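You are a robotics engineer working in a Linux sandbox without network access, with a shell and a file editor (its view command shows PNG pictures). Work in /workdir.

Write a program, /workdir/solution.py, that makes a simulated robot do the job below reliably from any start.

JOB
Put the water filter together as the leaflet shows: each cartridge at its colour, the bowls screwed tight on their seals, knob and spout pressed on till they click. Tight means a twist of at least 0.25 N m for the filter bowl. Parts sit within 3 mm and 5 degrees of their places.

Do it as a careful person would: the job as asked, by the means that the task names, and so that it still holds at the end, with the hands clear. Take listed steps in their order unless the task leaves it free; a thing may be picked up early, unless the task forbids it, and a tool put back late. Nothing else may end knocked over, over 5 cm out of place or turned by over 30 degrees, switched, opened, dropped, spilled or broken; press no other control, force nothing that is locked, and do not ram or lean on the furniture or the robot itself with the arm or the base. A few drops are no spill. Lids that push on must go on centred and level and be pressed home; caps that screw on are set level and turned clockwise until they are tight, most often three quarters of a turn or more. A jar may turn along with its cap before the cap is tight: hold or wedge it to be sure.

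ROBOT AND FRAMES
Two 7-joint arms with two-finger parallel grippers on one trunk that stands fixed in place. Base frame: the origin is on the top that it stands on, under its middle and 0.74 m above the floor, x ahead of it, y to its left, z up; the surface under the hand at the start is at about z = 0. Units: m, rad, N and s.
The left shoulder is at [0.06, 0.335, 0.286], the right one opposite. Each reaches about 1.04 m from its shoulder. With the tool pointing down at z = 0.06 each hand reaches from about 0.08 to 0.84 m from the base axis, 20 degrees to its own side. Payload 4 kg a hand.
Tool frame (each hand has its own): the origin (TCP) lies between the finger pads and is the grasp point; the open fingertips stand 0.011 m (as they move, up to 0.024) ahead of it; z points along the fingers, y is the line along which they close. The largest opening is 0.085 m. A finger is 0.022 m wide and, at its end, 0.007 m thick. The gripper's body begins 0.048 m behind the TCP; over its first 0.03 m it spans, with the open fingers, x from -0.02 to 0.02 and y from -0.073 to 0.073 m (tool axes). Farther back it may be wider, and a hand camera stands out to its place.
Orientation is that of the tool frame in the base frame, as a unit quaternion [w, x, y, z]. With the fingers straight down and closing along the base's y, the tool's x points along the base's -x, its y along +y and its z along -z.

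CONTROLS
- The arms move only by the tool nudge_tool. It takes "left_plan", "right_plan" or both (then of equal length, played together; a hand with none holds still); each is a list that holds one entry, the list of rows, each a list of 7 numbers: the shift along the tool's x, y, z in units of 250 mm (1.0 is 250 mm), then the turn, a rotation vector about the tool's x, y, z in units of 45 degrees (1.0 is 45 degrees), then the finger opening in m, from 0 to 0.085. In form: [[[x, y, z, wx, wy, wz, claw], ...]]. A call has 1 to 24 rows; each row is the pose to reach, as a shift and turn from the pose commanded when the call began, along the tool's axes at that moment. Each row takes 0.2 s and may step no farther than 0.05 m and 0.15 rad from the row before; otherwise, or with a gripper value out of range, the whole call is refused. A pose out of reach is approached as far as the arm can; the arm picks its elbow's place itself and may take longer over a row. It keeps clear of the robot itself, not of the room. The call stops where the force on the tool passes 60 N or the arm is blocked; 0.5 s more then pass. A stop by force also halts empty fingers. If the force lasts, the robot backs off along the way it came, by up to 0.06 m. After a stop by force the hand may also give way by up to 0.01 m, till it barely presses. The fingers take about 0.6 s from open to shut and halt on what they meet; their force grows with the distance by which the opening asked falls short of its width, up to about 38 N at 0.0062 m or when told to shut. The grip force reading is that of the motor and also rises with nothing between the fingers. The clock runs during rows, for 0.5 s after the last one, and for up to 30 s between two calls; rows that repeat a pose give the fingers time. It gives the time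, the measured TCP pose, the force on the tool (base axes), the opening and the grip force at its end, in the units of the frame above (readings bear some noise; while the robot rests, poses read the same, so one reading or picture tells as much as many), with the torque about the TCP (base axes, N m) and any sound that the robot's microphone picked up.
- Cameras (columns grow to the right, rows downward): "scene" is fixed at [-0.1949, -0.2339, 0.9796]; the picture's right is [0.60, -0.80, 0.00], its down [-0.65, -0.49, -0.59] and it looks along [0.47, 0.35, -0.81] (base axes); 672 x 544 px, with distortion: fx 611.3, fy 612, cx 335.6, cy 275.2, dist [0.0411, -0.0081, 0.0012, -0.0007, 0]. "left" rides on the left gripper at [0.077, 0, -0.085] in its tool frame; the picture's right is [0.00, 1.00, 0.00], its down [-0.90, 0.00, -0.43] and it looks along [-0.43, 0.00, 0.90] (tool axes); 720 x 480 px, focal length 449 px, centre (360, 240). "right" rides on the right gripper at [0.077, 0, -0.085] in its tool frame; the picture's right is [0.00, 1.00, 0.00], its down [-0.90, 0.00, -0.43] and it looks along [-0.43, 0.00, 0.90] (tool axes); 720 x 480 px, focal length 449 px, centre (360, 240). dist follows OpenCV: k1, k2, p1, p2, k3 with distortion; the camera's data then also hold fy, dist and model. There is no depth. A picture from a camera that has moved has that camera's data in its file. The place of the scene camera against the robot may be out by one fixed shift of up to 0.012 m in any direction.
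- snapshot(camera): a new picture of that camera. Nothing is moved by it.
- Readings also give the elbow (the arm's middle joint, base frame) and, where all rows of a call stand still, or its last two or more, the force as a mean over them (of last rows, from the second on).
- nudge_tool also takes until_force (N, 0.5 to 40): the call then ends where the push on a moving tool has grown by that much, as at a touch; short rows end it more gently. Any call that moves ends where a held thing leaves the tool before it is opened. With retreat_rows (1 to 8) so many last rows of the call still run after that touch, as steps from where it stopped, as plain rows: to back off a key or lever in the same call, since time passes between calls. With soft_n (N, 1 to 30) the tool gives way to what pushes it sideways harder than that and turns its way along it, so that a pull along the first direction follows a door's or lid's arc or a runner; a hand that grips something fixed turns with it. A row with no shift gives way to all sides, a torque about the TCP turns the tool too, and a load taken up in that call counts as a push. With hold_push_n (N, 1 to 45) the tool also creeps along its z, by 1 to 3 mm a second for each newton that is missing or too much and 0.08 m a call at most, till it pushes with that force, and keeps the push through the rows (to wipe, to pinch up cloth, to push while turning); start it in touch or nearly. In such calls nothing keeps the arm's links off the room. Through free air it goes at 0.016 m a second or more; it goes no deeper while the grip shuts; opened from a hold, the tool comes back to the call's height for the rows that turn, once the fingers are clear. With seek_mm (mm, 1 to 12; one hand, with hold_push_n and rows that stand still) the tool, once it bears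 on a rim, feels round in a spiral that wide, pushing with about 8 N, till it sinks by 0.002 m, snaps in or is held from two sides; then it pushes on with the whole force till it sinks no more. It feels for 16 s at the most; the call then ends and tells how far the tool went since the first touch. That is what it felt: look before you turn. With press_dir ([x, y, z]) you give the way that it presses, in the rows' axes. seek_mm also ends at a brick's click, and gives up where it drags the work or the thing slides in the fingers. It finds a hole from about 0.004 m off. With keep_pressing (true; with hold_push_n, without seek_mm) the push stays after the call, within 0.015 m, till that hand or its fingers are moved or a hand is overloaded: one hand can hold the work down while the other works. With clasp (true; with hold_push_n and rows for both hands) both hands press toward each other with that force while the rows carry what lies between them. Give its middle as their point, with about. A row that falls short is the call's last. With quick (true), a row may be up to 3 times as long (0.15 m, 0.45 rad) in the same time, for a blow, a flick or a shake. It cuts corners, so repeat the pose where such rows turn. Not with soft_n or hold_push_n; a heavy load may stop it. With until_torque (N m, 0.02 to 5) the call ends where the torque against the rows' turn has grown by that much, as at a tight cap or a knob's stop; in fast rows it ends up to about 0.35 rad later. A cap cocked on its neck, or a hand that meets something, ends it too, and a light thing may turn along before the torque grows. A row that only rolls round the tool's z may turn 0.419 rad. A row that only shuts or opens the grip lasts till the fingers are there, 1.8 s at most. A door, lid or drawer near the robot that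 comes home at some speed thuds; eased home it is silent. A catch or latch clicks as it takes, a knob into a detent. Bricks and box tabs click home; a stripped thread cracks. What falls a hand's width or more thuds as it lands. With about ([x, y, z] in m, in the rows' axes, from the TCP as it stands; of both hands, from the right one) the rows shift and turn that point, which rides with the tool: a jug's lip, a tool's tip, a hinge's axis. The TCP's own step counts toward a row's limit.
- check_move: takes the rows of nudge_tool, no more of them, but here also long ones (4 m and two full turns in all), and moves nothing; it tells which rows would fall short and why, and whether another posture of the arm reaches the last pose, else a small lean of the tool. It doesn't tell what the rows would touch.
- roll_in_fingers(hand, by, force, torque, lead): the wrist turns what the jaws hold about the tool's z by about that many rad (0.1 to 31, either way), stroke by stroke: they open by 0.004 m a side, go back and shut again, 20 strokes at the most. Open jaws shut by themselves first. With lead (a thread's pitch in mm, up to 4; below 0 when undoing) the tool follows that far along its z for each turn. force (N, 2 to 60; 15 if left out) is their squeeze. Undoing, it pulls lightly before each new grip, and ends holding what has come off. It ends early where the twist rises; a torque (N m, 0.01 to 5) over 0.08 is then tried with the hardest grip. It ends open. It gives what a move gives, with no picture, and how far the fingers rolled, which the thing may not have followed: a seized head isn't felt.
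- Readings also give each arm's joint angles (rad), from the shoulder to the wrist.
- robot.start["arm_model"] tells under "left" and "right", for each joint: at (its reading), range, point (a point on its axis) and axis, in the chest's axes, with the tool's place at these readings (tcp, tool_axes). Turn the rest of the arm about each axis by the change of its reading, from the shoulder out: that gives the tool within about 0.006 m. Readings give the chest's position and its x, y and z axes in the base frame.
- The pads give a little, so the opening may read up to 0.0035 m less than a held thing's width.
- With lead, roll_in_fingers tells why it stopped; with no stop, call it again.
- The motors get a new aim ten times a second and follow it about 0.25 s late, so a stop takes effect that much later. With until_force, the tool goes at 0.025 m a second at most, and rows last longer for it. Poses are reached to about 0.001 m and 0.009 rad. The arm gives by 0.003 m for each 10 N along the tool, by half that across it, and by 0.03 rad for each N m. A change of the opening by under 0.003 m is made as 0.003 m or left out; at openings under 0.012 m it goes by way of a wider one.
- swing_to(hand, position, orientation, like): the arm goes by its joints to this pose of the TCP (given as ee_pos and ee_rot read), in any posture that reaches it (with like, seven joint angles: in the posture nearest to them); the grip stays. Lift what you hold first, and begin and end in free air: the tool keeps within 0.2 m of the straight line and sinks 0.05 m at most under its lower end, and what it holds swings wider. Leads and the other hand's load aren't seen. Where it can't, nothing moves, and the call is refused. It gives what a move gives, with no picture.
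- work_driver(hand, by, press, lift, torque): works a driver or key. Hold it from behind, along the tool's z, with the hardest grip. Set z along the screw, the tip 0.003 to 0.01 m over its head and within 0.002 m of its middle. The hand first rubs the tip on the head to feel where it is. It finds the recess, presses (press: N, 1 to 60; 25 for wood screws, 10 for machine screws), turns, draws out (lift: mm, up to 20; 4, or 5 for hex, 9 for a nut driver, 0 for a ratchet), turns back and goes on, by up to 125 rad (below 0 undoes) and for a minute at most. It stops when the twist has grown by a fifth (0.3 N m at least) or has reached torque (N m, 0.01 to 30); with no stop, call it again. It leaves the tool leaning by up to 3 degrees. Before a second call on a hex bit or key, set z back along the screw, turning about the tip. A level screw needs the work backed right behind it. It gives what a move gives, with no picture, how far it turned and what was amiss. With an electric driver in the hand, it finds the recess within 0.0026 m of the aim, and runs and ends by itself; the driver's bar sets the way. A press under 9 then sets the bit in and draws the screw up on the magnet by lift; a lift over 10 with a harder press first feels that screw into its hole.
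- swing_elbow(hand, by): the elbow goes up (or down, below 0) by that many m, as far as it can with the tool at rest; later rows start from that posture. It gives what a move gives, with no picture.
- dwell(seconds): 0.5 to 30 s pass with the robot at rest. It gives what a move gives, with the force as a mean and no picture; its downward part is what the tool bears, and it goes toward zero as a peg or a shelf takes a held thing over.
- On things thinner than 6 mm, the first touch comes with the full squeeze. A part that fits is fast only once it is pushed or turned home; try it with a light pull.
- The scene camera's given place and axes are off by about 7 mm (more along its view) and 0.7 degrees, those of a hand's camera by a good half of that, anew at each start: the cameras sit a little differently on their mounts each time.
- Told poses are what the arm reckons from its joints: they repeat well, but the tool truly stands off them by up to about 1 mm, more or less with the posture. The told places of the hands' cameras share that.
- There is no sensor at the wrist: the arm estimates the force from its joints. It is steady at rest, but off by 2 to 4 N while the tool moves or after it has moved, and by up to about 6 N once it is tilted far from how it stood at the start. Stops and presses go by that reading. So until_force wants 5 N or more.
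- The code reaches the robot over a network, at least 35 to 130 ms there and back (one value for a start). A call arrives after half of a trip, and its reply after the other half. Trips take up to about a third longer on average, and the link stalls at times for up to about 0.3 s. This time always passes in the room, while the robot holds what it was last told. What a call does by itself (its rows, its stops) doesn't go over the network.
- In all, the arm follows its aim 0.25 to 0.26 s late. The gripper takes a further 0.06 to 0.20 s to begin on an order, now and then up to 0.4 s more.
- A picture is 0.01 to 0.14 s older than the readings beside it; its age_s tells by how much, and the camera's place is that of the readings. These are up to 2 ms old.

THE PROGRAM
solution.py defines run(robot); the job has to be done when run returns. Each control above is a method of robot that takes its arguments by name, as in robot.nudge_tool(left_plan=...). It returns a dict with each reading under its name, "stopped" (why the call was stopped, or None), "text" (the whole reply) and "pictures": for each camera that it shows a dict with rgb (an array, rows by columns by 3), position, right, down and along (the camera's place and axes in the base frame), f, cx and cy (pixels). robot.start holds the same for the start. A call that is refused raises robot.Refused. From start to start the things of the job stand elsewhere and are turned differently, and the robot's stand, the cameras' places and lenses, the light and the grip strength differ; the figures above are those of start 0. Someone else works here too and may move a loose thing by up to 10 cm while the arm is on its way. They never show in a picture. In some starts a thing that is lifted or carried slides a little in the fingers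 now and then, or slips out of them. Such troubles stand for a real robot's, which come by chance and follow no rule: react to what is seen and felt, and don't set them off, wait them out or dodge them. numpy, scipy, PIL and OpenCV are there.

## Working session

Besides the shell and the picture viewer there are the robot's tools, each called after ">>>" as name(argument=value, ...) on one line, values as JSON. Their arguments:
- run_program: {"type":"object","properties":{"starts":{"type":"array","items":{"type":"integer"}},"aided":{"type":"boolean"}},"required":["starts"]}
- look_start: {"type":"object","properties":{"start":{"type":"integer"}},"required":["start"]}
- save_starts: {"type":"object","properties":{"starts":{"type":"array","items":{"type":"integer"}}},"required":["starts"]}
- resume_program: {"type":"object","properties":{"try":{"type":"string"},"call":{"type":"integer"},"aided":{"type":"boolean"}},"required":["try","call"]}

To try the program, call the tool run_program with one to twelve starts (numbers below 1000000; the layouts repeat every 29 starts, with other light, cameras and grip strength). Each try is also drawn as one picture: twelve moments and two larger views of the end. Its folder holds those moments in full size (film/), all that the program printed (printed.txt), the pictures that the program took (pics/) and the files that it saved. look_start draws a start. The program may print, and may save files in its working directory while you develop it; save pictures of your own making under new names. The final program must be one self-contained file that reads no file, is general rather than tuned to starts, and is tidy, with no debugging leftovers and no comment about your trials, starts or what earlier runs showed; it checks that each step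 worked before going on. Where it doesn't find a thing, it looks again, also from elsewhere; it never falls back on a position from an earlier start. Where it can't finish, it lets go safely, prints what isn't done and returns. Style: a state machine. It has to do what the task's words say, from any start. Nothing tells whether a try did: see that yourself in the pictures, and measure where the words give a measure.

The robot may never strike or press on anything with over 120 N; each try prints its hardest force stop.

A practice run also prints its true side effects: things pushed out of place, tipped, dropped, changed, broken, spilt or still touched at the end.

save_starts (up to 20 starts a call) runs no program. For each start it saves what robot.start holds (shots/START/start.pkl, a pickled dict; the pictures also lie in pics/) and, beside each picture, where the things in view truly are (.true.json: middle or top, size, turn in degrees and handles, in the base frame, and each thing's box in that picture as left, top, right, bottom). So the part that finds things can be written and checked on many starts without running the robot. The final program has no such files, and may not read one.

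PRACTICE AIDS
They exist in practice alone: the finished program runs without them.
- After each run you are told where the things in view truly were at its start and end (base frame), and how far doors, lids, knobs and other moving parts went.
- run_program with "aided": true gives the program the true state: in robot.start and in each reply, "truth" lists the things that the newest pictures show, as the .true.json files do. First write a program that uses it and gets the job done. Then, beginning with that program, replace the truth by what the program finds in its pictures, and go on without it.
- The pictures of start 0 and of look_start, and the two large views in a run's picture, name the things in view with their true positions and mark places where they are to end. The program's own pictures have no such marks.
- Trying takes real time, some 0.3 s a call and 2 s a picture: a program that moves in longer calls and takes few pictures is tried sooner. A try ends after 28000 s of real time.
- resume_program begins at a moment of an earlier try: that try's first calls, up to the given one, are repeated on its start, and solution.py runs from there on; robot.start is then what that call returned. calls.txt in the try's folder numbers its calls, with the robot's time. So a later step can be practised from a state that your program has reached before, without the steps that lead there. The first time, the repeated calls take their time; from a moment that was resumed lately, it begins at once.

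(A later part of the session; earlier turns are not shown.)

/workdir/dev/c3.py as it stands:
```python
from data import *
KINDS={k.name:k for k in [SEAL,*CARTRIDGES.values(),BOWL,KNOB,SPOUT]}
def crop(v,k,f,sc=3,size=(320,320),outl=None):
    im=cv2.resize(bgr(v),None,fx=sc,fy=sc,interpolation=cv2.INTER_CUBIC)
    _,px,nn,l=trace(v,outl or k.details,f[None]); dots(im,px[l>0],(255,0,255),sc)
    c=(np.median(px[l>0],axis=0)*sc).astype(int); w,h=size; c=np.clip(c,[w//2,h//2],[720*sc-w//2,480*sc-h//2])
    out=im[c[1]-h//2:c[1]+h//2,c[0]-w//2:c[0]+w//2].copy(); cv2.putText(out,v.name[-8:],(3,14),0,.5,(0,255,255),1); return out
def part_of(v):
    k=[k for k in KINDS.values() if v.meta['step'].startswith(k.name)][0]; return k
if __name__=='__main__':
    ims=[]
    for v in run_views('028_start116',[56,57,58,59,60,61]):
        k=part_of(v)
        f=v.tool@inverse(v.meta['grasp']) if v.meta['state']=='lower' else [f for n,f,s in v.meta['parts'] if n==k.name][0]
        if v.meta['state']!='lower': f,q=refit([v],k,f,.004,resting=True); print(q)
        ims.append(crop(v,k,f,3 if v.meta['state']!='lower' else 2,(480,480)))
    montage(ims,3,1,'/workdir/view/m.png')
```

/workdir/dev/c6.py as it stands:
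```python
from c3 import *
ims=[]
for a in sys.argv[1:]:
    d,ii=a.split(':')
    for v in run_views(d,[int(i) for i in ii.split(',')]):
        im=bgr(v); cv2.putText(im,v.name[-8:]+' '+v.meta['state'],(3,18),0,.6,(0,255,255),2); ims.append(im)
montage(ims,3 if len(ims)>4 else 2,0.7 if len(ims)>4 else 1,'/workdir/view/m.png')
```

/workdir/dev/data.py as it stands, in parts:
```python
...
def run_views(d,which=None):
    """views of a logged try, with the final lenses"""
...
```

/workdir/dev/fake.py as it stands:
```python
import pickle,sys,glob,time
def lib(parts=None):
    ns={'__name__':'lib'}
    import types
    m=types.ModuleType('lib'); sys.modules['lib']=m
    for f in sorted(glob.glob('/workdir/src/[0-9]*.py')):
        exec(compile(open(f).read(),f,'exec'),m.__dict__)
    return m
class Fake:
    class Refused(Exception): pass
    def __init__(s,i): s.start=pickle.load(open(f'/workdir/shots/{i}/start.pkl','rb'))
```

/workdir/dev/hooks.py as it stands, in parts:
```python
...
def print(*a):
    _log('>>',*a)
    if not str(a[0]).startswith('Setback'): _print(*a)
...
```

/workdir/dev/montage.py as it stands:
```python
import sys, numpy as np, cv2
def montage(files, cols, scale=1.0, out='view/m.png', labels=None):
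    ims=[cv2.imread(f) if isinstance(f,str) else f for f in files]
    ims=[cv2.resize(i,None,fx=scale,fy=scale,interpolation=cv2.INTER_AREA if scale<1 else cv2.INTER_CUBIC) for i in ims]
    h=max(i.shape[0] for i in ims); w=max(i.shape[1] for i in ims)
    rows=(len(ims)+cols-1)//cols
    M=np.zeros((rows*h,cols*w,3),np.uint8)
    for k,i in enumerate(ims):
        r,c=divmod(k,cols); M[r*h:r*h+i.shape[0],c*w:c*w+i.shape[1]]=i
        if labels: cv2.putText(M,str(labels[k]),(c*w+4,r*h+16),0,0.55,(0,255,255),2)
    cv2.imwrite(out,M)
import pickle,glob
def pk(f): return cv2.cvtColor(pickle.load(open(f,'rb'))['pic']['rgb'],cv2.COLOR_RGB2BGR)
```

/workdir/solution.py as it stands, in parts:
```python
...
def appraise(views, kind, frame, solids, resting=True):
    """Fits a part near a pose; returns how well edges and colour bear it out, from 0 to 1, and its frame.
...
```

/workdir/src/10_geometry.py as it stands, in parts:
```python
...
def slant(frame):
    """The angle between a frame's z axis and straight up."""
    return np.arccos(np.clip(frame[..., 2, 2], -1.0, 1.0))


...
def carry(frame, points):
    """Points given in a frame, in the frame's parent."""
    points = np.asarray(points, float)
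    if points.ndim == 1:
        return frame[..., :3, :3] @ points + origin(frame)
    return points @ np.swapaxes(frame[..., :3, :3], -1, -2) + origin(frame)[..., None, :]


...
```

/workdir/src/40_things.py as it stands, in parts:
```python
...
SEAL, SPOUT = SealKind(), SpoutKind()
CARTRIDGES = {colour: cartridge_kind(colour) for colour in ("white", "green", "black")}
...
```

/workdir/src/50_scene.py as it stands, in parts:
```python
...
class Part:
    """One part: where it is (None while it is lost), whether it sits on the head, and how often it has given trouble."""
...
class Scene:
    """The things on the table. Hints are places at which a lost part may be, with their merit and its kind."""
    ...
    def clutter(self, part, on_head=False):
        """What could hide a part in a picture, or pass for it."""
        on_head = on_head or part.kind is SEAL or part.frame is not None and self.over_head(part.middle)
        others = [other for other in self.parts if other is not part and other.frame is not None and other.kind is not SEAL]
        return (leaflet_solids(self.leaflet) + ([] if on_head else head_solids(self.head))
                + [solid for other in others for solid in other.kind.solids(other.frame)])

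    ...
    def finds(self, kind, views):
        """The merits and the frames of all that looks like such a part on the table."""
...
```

```bash
cd /workdir; awk '$1>240' runs/039_start217/log.txt | grep -v swing | cut -c1-170 | head -40; awk '$1>270' runs/039_start213/log.txt | grep -v swing | cut -c1-170 | head -40; cd dev; python c6.py 039_start217:28,30,32,34,35,36 039_start213:30,31,35,37,38,39 && echo ok
```

```text
 244.6    feel short 1.3 z 138.0
 250.5    hangs False [0.45, 1.0] [([0.249, 0.204, 0.016], 0)]
 251.7    width 0.0081 53.2
 252.9    FORCED SLIP at [203.0, 79.0, 188.0]
 252.9 >> Setback in bring: forced.
 252.9    LOSE spout err [-2.3, -10.6, -34.0] tilt 2/6 yawerr 1
 252.9 recover  #30
 254.6 search  #30
 259.0    lost []
 259.0 examine [spout] #32
 263.1    measure 2 0.76 
 263.1    err [-5.6, 2.9, -4.8] tilt 9/9 yawerr -12
 263.1 plan  #34
 263.1    right hold [8.0, 0.0, 128.0] tilt -0 on head cpu 0.2
 263.1 pick  #34
 266.3    offset [-0.7, -0.4, 0.0] err [-6.4, 2.5, -4.8] tilt 9/9 yawerr -12
 272.0    feel short 1.2 z 145.9
 274.6    width 0.0081 52.6
 274.6 bring  #35
 277.7 lower  #35
 283.2    hand ['l'] expected err [0.6, 1.2, -5.8] tilt 1/1 yawerr -1 fitted err [-0.9, 0.8, -0.4] tilt 0/1 yawerr -1
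 287.2    feel short 37.6 z 185.2
 290.0    hand ['l'] expected err [-4.3, 0.6, 2.8] tilt 0/5 yawerr -1 fitted err [-5.0, 0.6, -4.8] tilt 0/5 yawerr -1
 293.7    feel short 45.1 z 199.1
 296.4    hand ['l'] expected err [-5.4, -0.3, -4.6] tilt 0/5 yawerr -0 fitted err [-4.7, 0.1, -8.4] tilt 1/5 yawerr 0
 301.1    feel short 21.7 z 179.3
 304.8    hand ['l'] expected err [-5.4, -0.1, -8.2] tilt 0/5 yawerr 0 fitted err [-5.9, 0.0, -8.1] tilt 1/5 yawerr 0
 308.7    feel short 21.9 z 178.9
 311.2 >> Setback in lower: the spout does not go down into its place.
 311.2 recover  #43
 321.5   !!  None reach
 321.5    feel short 6.0 z 123.9
 321.5    LOSE spout err [-199.4, 91.5, -73.8] tilt 9/5 yawerr 59
 324.7 search  #43
 342.8    lost []
 342.8 examine [spout] #45
 356.2    LOSE seal err [-302.4, 6.4, -3.6] tilt 1/125
 356.2    err [-1.1, 0.3, -1.2] tilt 93/93 yawerr 179
 356.2 search  #47
 367.7    LOSE seal err [-274.0, 80.1, -2.0] tilt 1/125
 272.6    hangs False [0.36, 1.0] [([0.208, 0.296, 0.016], 0)]
 274.0    width 0.0081 36.4
 274.0 bring  #29
 276.5   !! thud None 
 276.5    FORCED SLIP at [231.0, 144.0, 219.0]
 276.5 >> Setback in bring: forced.
 276.5    LOSE spout err [-1.7, -11.9, -33.0] tilt 2/6 yawerr 1
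 276.5 recover  #29
 277.3 search  #29
 308.9    lost []
 308.9 examine [spout] #36
 316.6    measure 2 0.71 
 316.6    err [-0.5, -0.0, -1.2] tilt 93/93 yawerr 178
 316.6 plan  #38
 316.6    left hold [-0.0, -18.0, 51.0] tilt -0 on head cpu 0.3
 316.6 pick  #38
 329.5    offset [0.2, 0.3, -0.0] err [-0.3, 0.3, -1.2] tilt 93/93 yawerr 178
 333.7    feel short 0.5 z 26.0
 334.7 >> Setback in pick: the fingers closed to 0.017 m, which is not the spout.
 334.7 recover  #39
 337.7 examine [spout] #39
 343.3    measure 2 0.70 
 343.3    err [-0.1, 0.1, -6.6] tilt 88/93 yawerr 179
 343.3 plan  #41
 343.3 >> Setback in plan: no hand can bring the spout to its place.
 343.3 recover  #41
 344.9 examine [spout] #41
 363.4    measure 2 0.62 
 363.4    err [0.5, -1.4, -0.2] tilt 93/93 yawerr 179
 363.4 plan  #43
 363.4    right hold [0.0, -20.0, 85.0] tilt 45 on head cpu 0.3
 363.4 pick  #43
 371.6    offset [0.3, 0.6, 0.0] err [0.7, -0.8, -0.2] tilt 93/93 yawerr 179
 377.3    feel short 0.8 z 25.6
 379.9    width 0.0081 36.6
 379.9 bring  #44
 389.1 lower  #44
 393.3    hand ['l'] expected err [0.1, -1.4, 0.4] tilt 0/1 yawerr -0 fitted err [0.6, -1.5, -0.6] tilt 1/1 yawerr -0
 397.8    feel short 26.7 z 137.4
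 401.3    hand ['l'] expected err [0.6, -1.4, -0.8] tilt 0/1 yawerr -0 fitted err [-1.7, -0.8, -27.8] tilt 5/1 yawerr -0
ok
```

View /workdir/view/m.png

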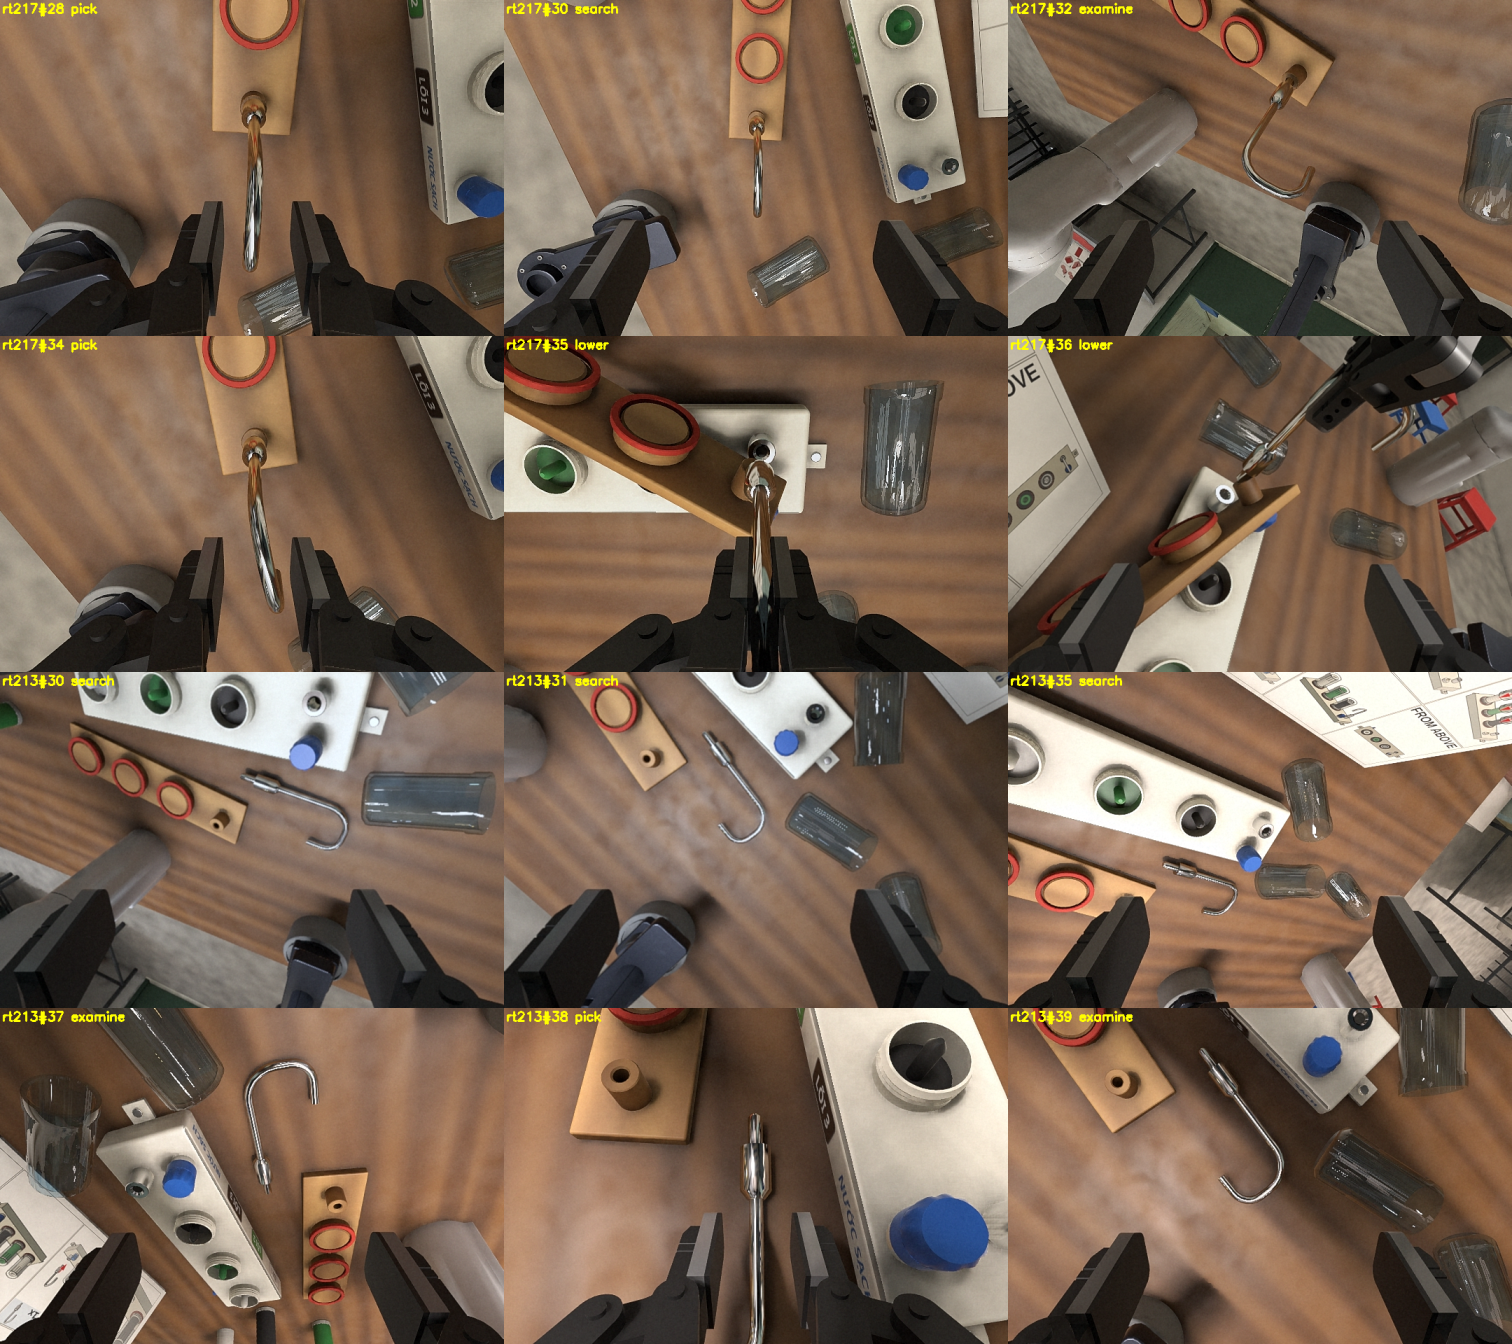

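```bash
cd /workdir; awk '$1>400' runs/039_start213/log.txt | grep -v swing | cut -c1-170 | head -16
```

```text
 401.3    hand ['l'] expected err [0.6, -1.4, -0.8] tilt 0/1 yawerr -0 fitted err [-1.7, -0.8, -27.8] tilt 5/1 yawerr -0
 404.6    feel short 30.9 z 167.1
 409.4    hand ['l'] expected err [1.4, -1.8, -28.1] tilt 0/5 yawerr -0 fitted err [-0.3, -1.3, -28.5] tilt 1/5 yawerr -0
 414.3    feel short 2.9 z 138.9
 416.6 examine [spout] #50
 437.6    measure 2 0.28 
 442.4    measure 3 0.24 
 451.0    measure 4 0.25 
 451.0    LOSE spout err [259.6, 928.9, 844.5] tilt 0/93 yawerr 78
 451.0 >> Setback in examine: the pictures of the spout don't agree.
 451.0 recover  #54
 453.9 search  #54
 555.8    LOSE white cartridge err [-1.6, 0.7, 0.0] tilt 0/0
 555.8    LOSE black cartridge err [1.1, -0.1, 0.0] tilt 0/0
 555.8    LOSE bowl err [2.1, -3.9, 0.5] tilt 90/90 yawerr 180
 555.8    LOSE bowl err [-1.3, -3.4, 0.5] tilt 90/90 yawerr -180
```

```bash
cd /workdir/dev; python c6.py 039_start213:44,45,47,49,50 039_start209:37,38 039_start211:32,33 039_start215:25,26 039_start210:38 && echo ok
```

```text
ok
```

View /workdir/view/m.png

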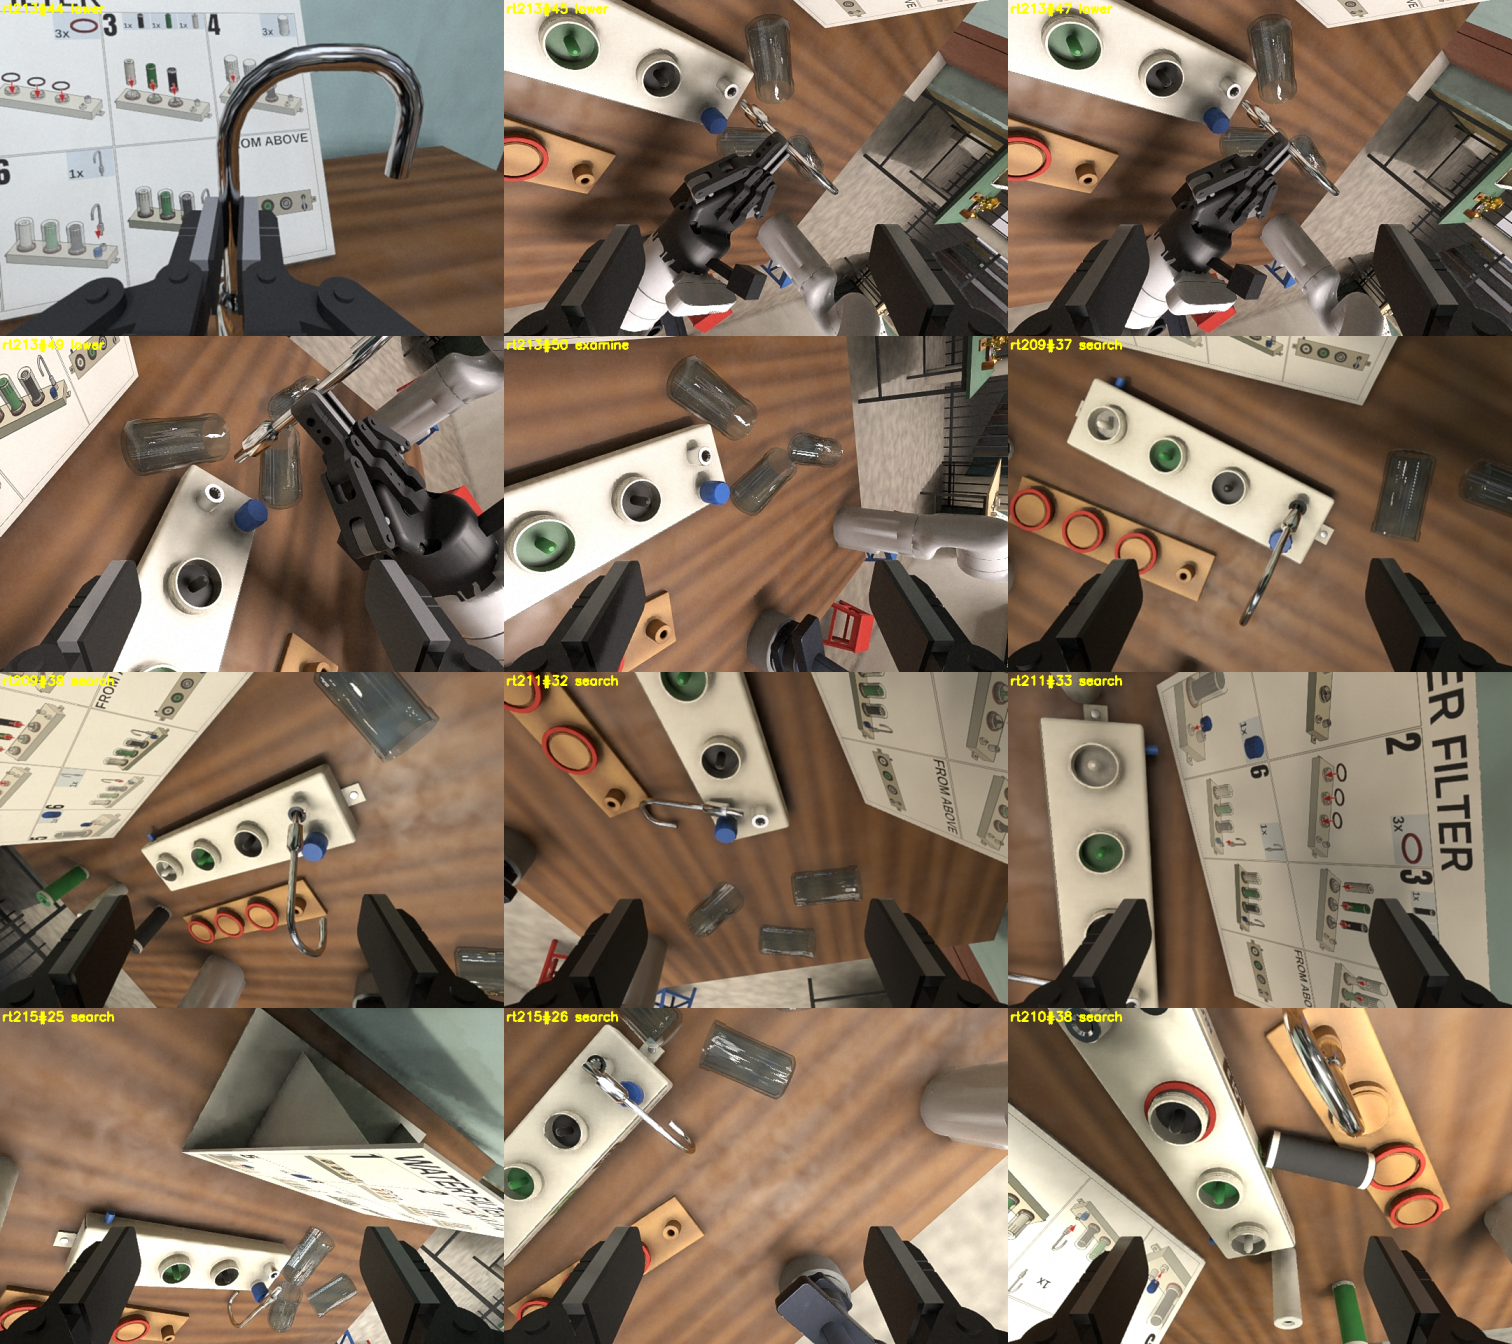

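```bash
cd /workdir; cat runs/03[679]*/log.txt | awk '/ lower /{n=0; inl=1; next} /hand \[/{n++; if(n==2) print "retry", $0} ' | cut -c1-150; cat runs/03[2679]*/log.txt | awk '/\[.*\] #/{s=$0; sub(/.*\[/,"",s); sub(/\].*/,"",s); sub(/ at.*/,"",s); sub(/.* /,"",s)} /hand \[/{h=1; next} /feel short/{ if(h) print s,$4; h=0}' | sort -k1,1 -k2n | awk '{a[$1]=a[$1]" "$2} END{for(k in a){n=split(a[k],v," "); print k,n,v[1],v[2],v[3],"...",v[int(n/2)],"...",v[n-3],v[n-2],v[n-1],v[n]}}'; grep -B12 -A3 "refused" runs/039_start218/log.txt | cut -c1-150
```

```text
retry 1079.7    hand ['l', 'r'] expected err [-0.3, 0.2, -0.4] tilt 0/0 fitted err [-0.4, -0.8, -0.5] tilt 0/0
retry 1067.4    hand ['l', 'r'] expected err [-0.7, -0.1, 0.1] tilt 0/0 fitted err [-0.5, 0.1, 0.3] tilt 1/0
retry 1138.5    hand ['l'] expected err [2.4, 0.4, -2.6] tilt 0/1 yawerr -1 fitted err [1.9, 0.6, -2.7] tilt 1/1 yawerr -1
retry  401.3    hand ['l'] expected err [0.6, -1.4, -0.8] tilt 0/1 yawerr -0 fitted err [-1.7, -0.8, -27.8] tilt 5/1 yawerr -0
retry  290.0    hand ['l'] expected err [-4.3, 0.6, 2.8] tilt 0/5 yawerr -1 fitted err [-5.0, 0.6, -4.8] tilt 0/5 yawerr -1
cartridge 70 11.3 11.4 11.5 ... 12.4 ... 13.6 13.7 15.8 16.0
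spout 39 2.9 9.4 9.7 ... 12.0 ... 29.7 30.9 37.6 45.1
knob 29 11.5 11.7 12.0 ... 12.6 ... 13.2 13.7 18.7 19.7
seal 70 6.4 6.9 7.1 ... 10.8 ... 12.9 13.1 14.4 15.3
bowl 72 9.9 10.0 10.4 ... 11.6 ... 13.5 13.6 13.6 13.7
 311.2    lost []
 311.2 examine [green cartridge at the green neck] #33
 319.6    measure 2 0.76 
 319.6    err [4.9, -6.9, 1.0] tilt 90/90
 319.6 plan  #35
 319.6    left hold [8.0, 0.0, 70.0] tilt 90 on head cpu 0.2
 319.6 pick  #35
 333.1    swing 
 334.1    offset [0.3, -0.0, 0.0] err [5.2, -6.9, 1.0] tilt 90/90
 338.1    feel short 0.7 z 26.4
 340.4    width 0.0356 42.6
 340.4 bring  #36
 341.9 >> Setback in bring: swing_to was refused: it found no way there; nothing moved.
 341.9 recover  #36
 346.1    feel short 15.8 z 26.6
 346.1    LOSE green cartridge err [5.2, -6.9, 1.0] tilt 90/90
```

```bash
cd /workdir/dev; cat > q11.py <<'EOF'
from data import *
def show(d,ii,kind):
    V=list(run_views(d,ii)); x=V[0].meta
    S=Scene(V[0].arm.rig); S.head=x['heads']['right']; S.leaflet=x['leaflet']; S.board=x['board']
    for p,(n,f,s) in zip(S.parts,x['parts']): p.frame,p.seated=f,s
    t=time.process_time(); F=S.finds(kind,V); T=[t for v in V for t in v.truth if kind.name in t['name']]
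    print(d,ii,'%.0f s'%(time.process_time()-t),T[0]['centre'] if T else None,T[0]['tilt'] if T else None)
    cl=S.clutter(Part(kind))
    for m,f in F[:3]:
        m2,g=appraise(V,kind,f,cl,resting=False); c=[.0285,0,.0755] if kind is SPOUT else kind.middle
        print('   %.2f'%m,carry(f,c).round(3),round(np.degrees(slant(f))),' -> %.2f'%m2,carry(g,c).round(3),round(np.degrees(slant(g))))
if __name__=='__main__':
    show('039_start210',[38,39],CARTRIDGES['black'])
    show('039_start213',[29,30],SPOUT)
    show('039_start213',[30,31],SPOUT)
    show('039_start217',[30,31],SPOUT)
    show('039_start209',[37,38],SPOUT)
    show('039_start217',[43,44],SPOUT)
EOF
python q11.py
```

```text
039_start210 [38, 39] 1 s [0.293, 0.147, 0.024] 83
   0.00 [0.297 0.15  0.018] 90  -> 0.00 [0.293 0.151 0.021] 98
   0.00 [0.325 0.132 0.018] 90  -> 0.00 [0.325 0.133 0.016] 97
   0.00 [0.273 0.167 0.018] 90  -> 0.00 [0.272 0.163 0.022] 94
039_start213 [29, 30] 2 s [0.219, 0.08, 0.008] 93
   0.44 [0.219 0.08  0.007] 93  -> 0.51 [0.221 0.079 0.011] 96
   0.37 [0.277 0.082 0.007] 93  -> 0.38 [0.278 0.085 0.01 ] 101
   0.33 [0.28  0.1   0.007] 93  -> 0.36 [0.279 0.1   0.009] 89
039_start213 [30, 31] 2 s [0.219, 0.08, 0.008] 93
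   0.36 [0.278 0.063 0.007] 93  -> 0.33 [0.274 0.061 0.011] 94
   0.32 [0.277 0.082 0.007] 93  -> 0.39 [0.275 0.082 0.005] 91
   0.31 [0.286 0.096 0.007] 93  -> 0.37 [0.282 0.095 0.004] 85
039_start217 [30, 31] 1 s [0.193, 0.054, 0.096] 9
   0.64 [0.195 0.058 0.086] 2  -> 0.67 [0.193 0.055 0.088] 2
   0.37 [-0.087  0.647  0.007] 93  -> 0.29 [-0.085  0.65   0.011] 97
   0.33 [-0.09   0.666  0.007] 93  -> 0.31 [-0.089  0.668  0.007] 95
039_start209 [37, 38] 2 s [0.303, -0.033, 0.103] 30
   0.43 [0.368 0.108 0.007] 93  -> 0.00 [0.368 0.108 0.007] 93
   0.41 [0.368 0.06  0.007] 93  -> 0.00 [0.368 0.06  0.007] 93
   0.39 [0.369 0.015 0.007] 93  -> 0.00 [0.369 0.015 0.007] 93
039_start217 [43, 44] 2 s [0.185, -0.307, 0.008] 93
   0.63 [ 0.184 -0.307  0.007] 93  -> 0.61 [ 0.184 -0.307  0.008] 94
   0.63 [ 0.184 -0.307  0.007] 93  -> 0.63 [ 0.184 -0.308  0.007] 94
   0.45 [ 0.165 -0.314  0.007] 93  -> 0.47 [ 0.168 -0.313  0.008] 95
```

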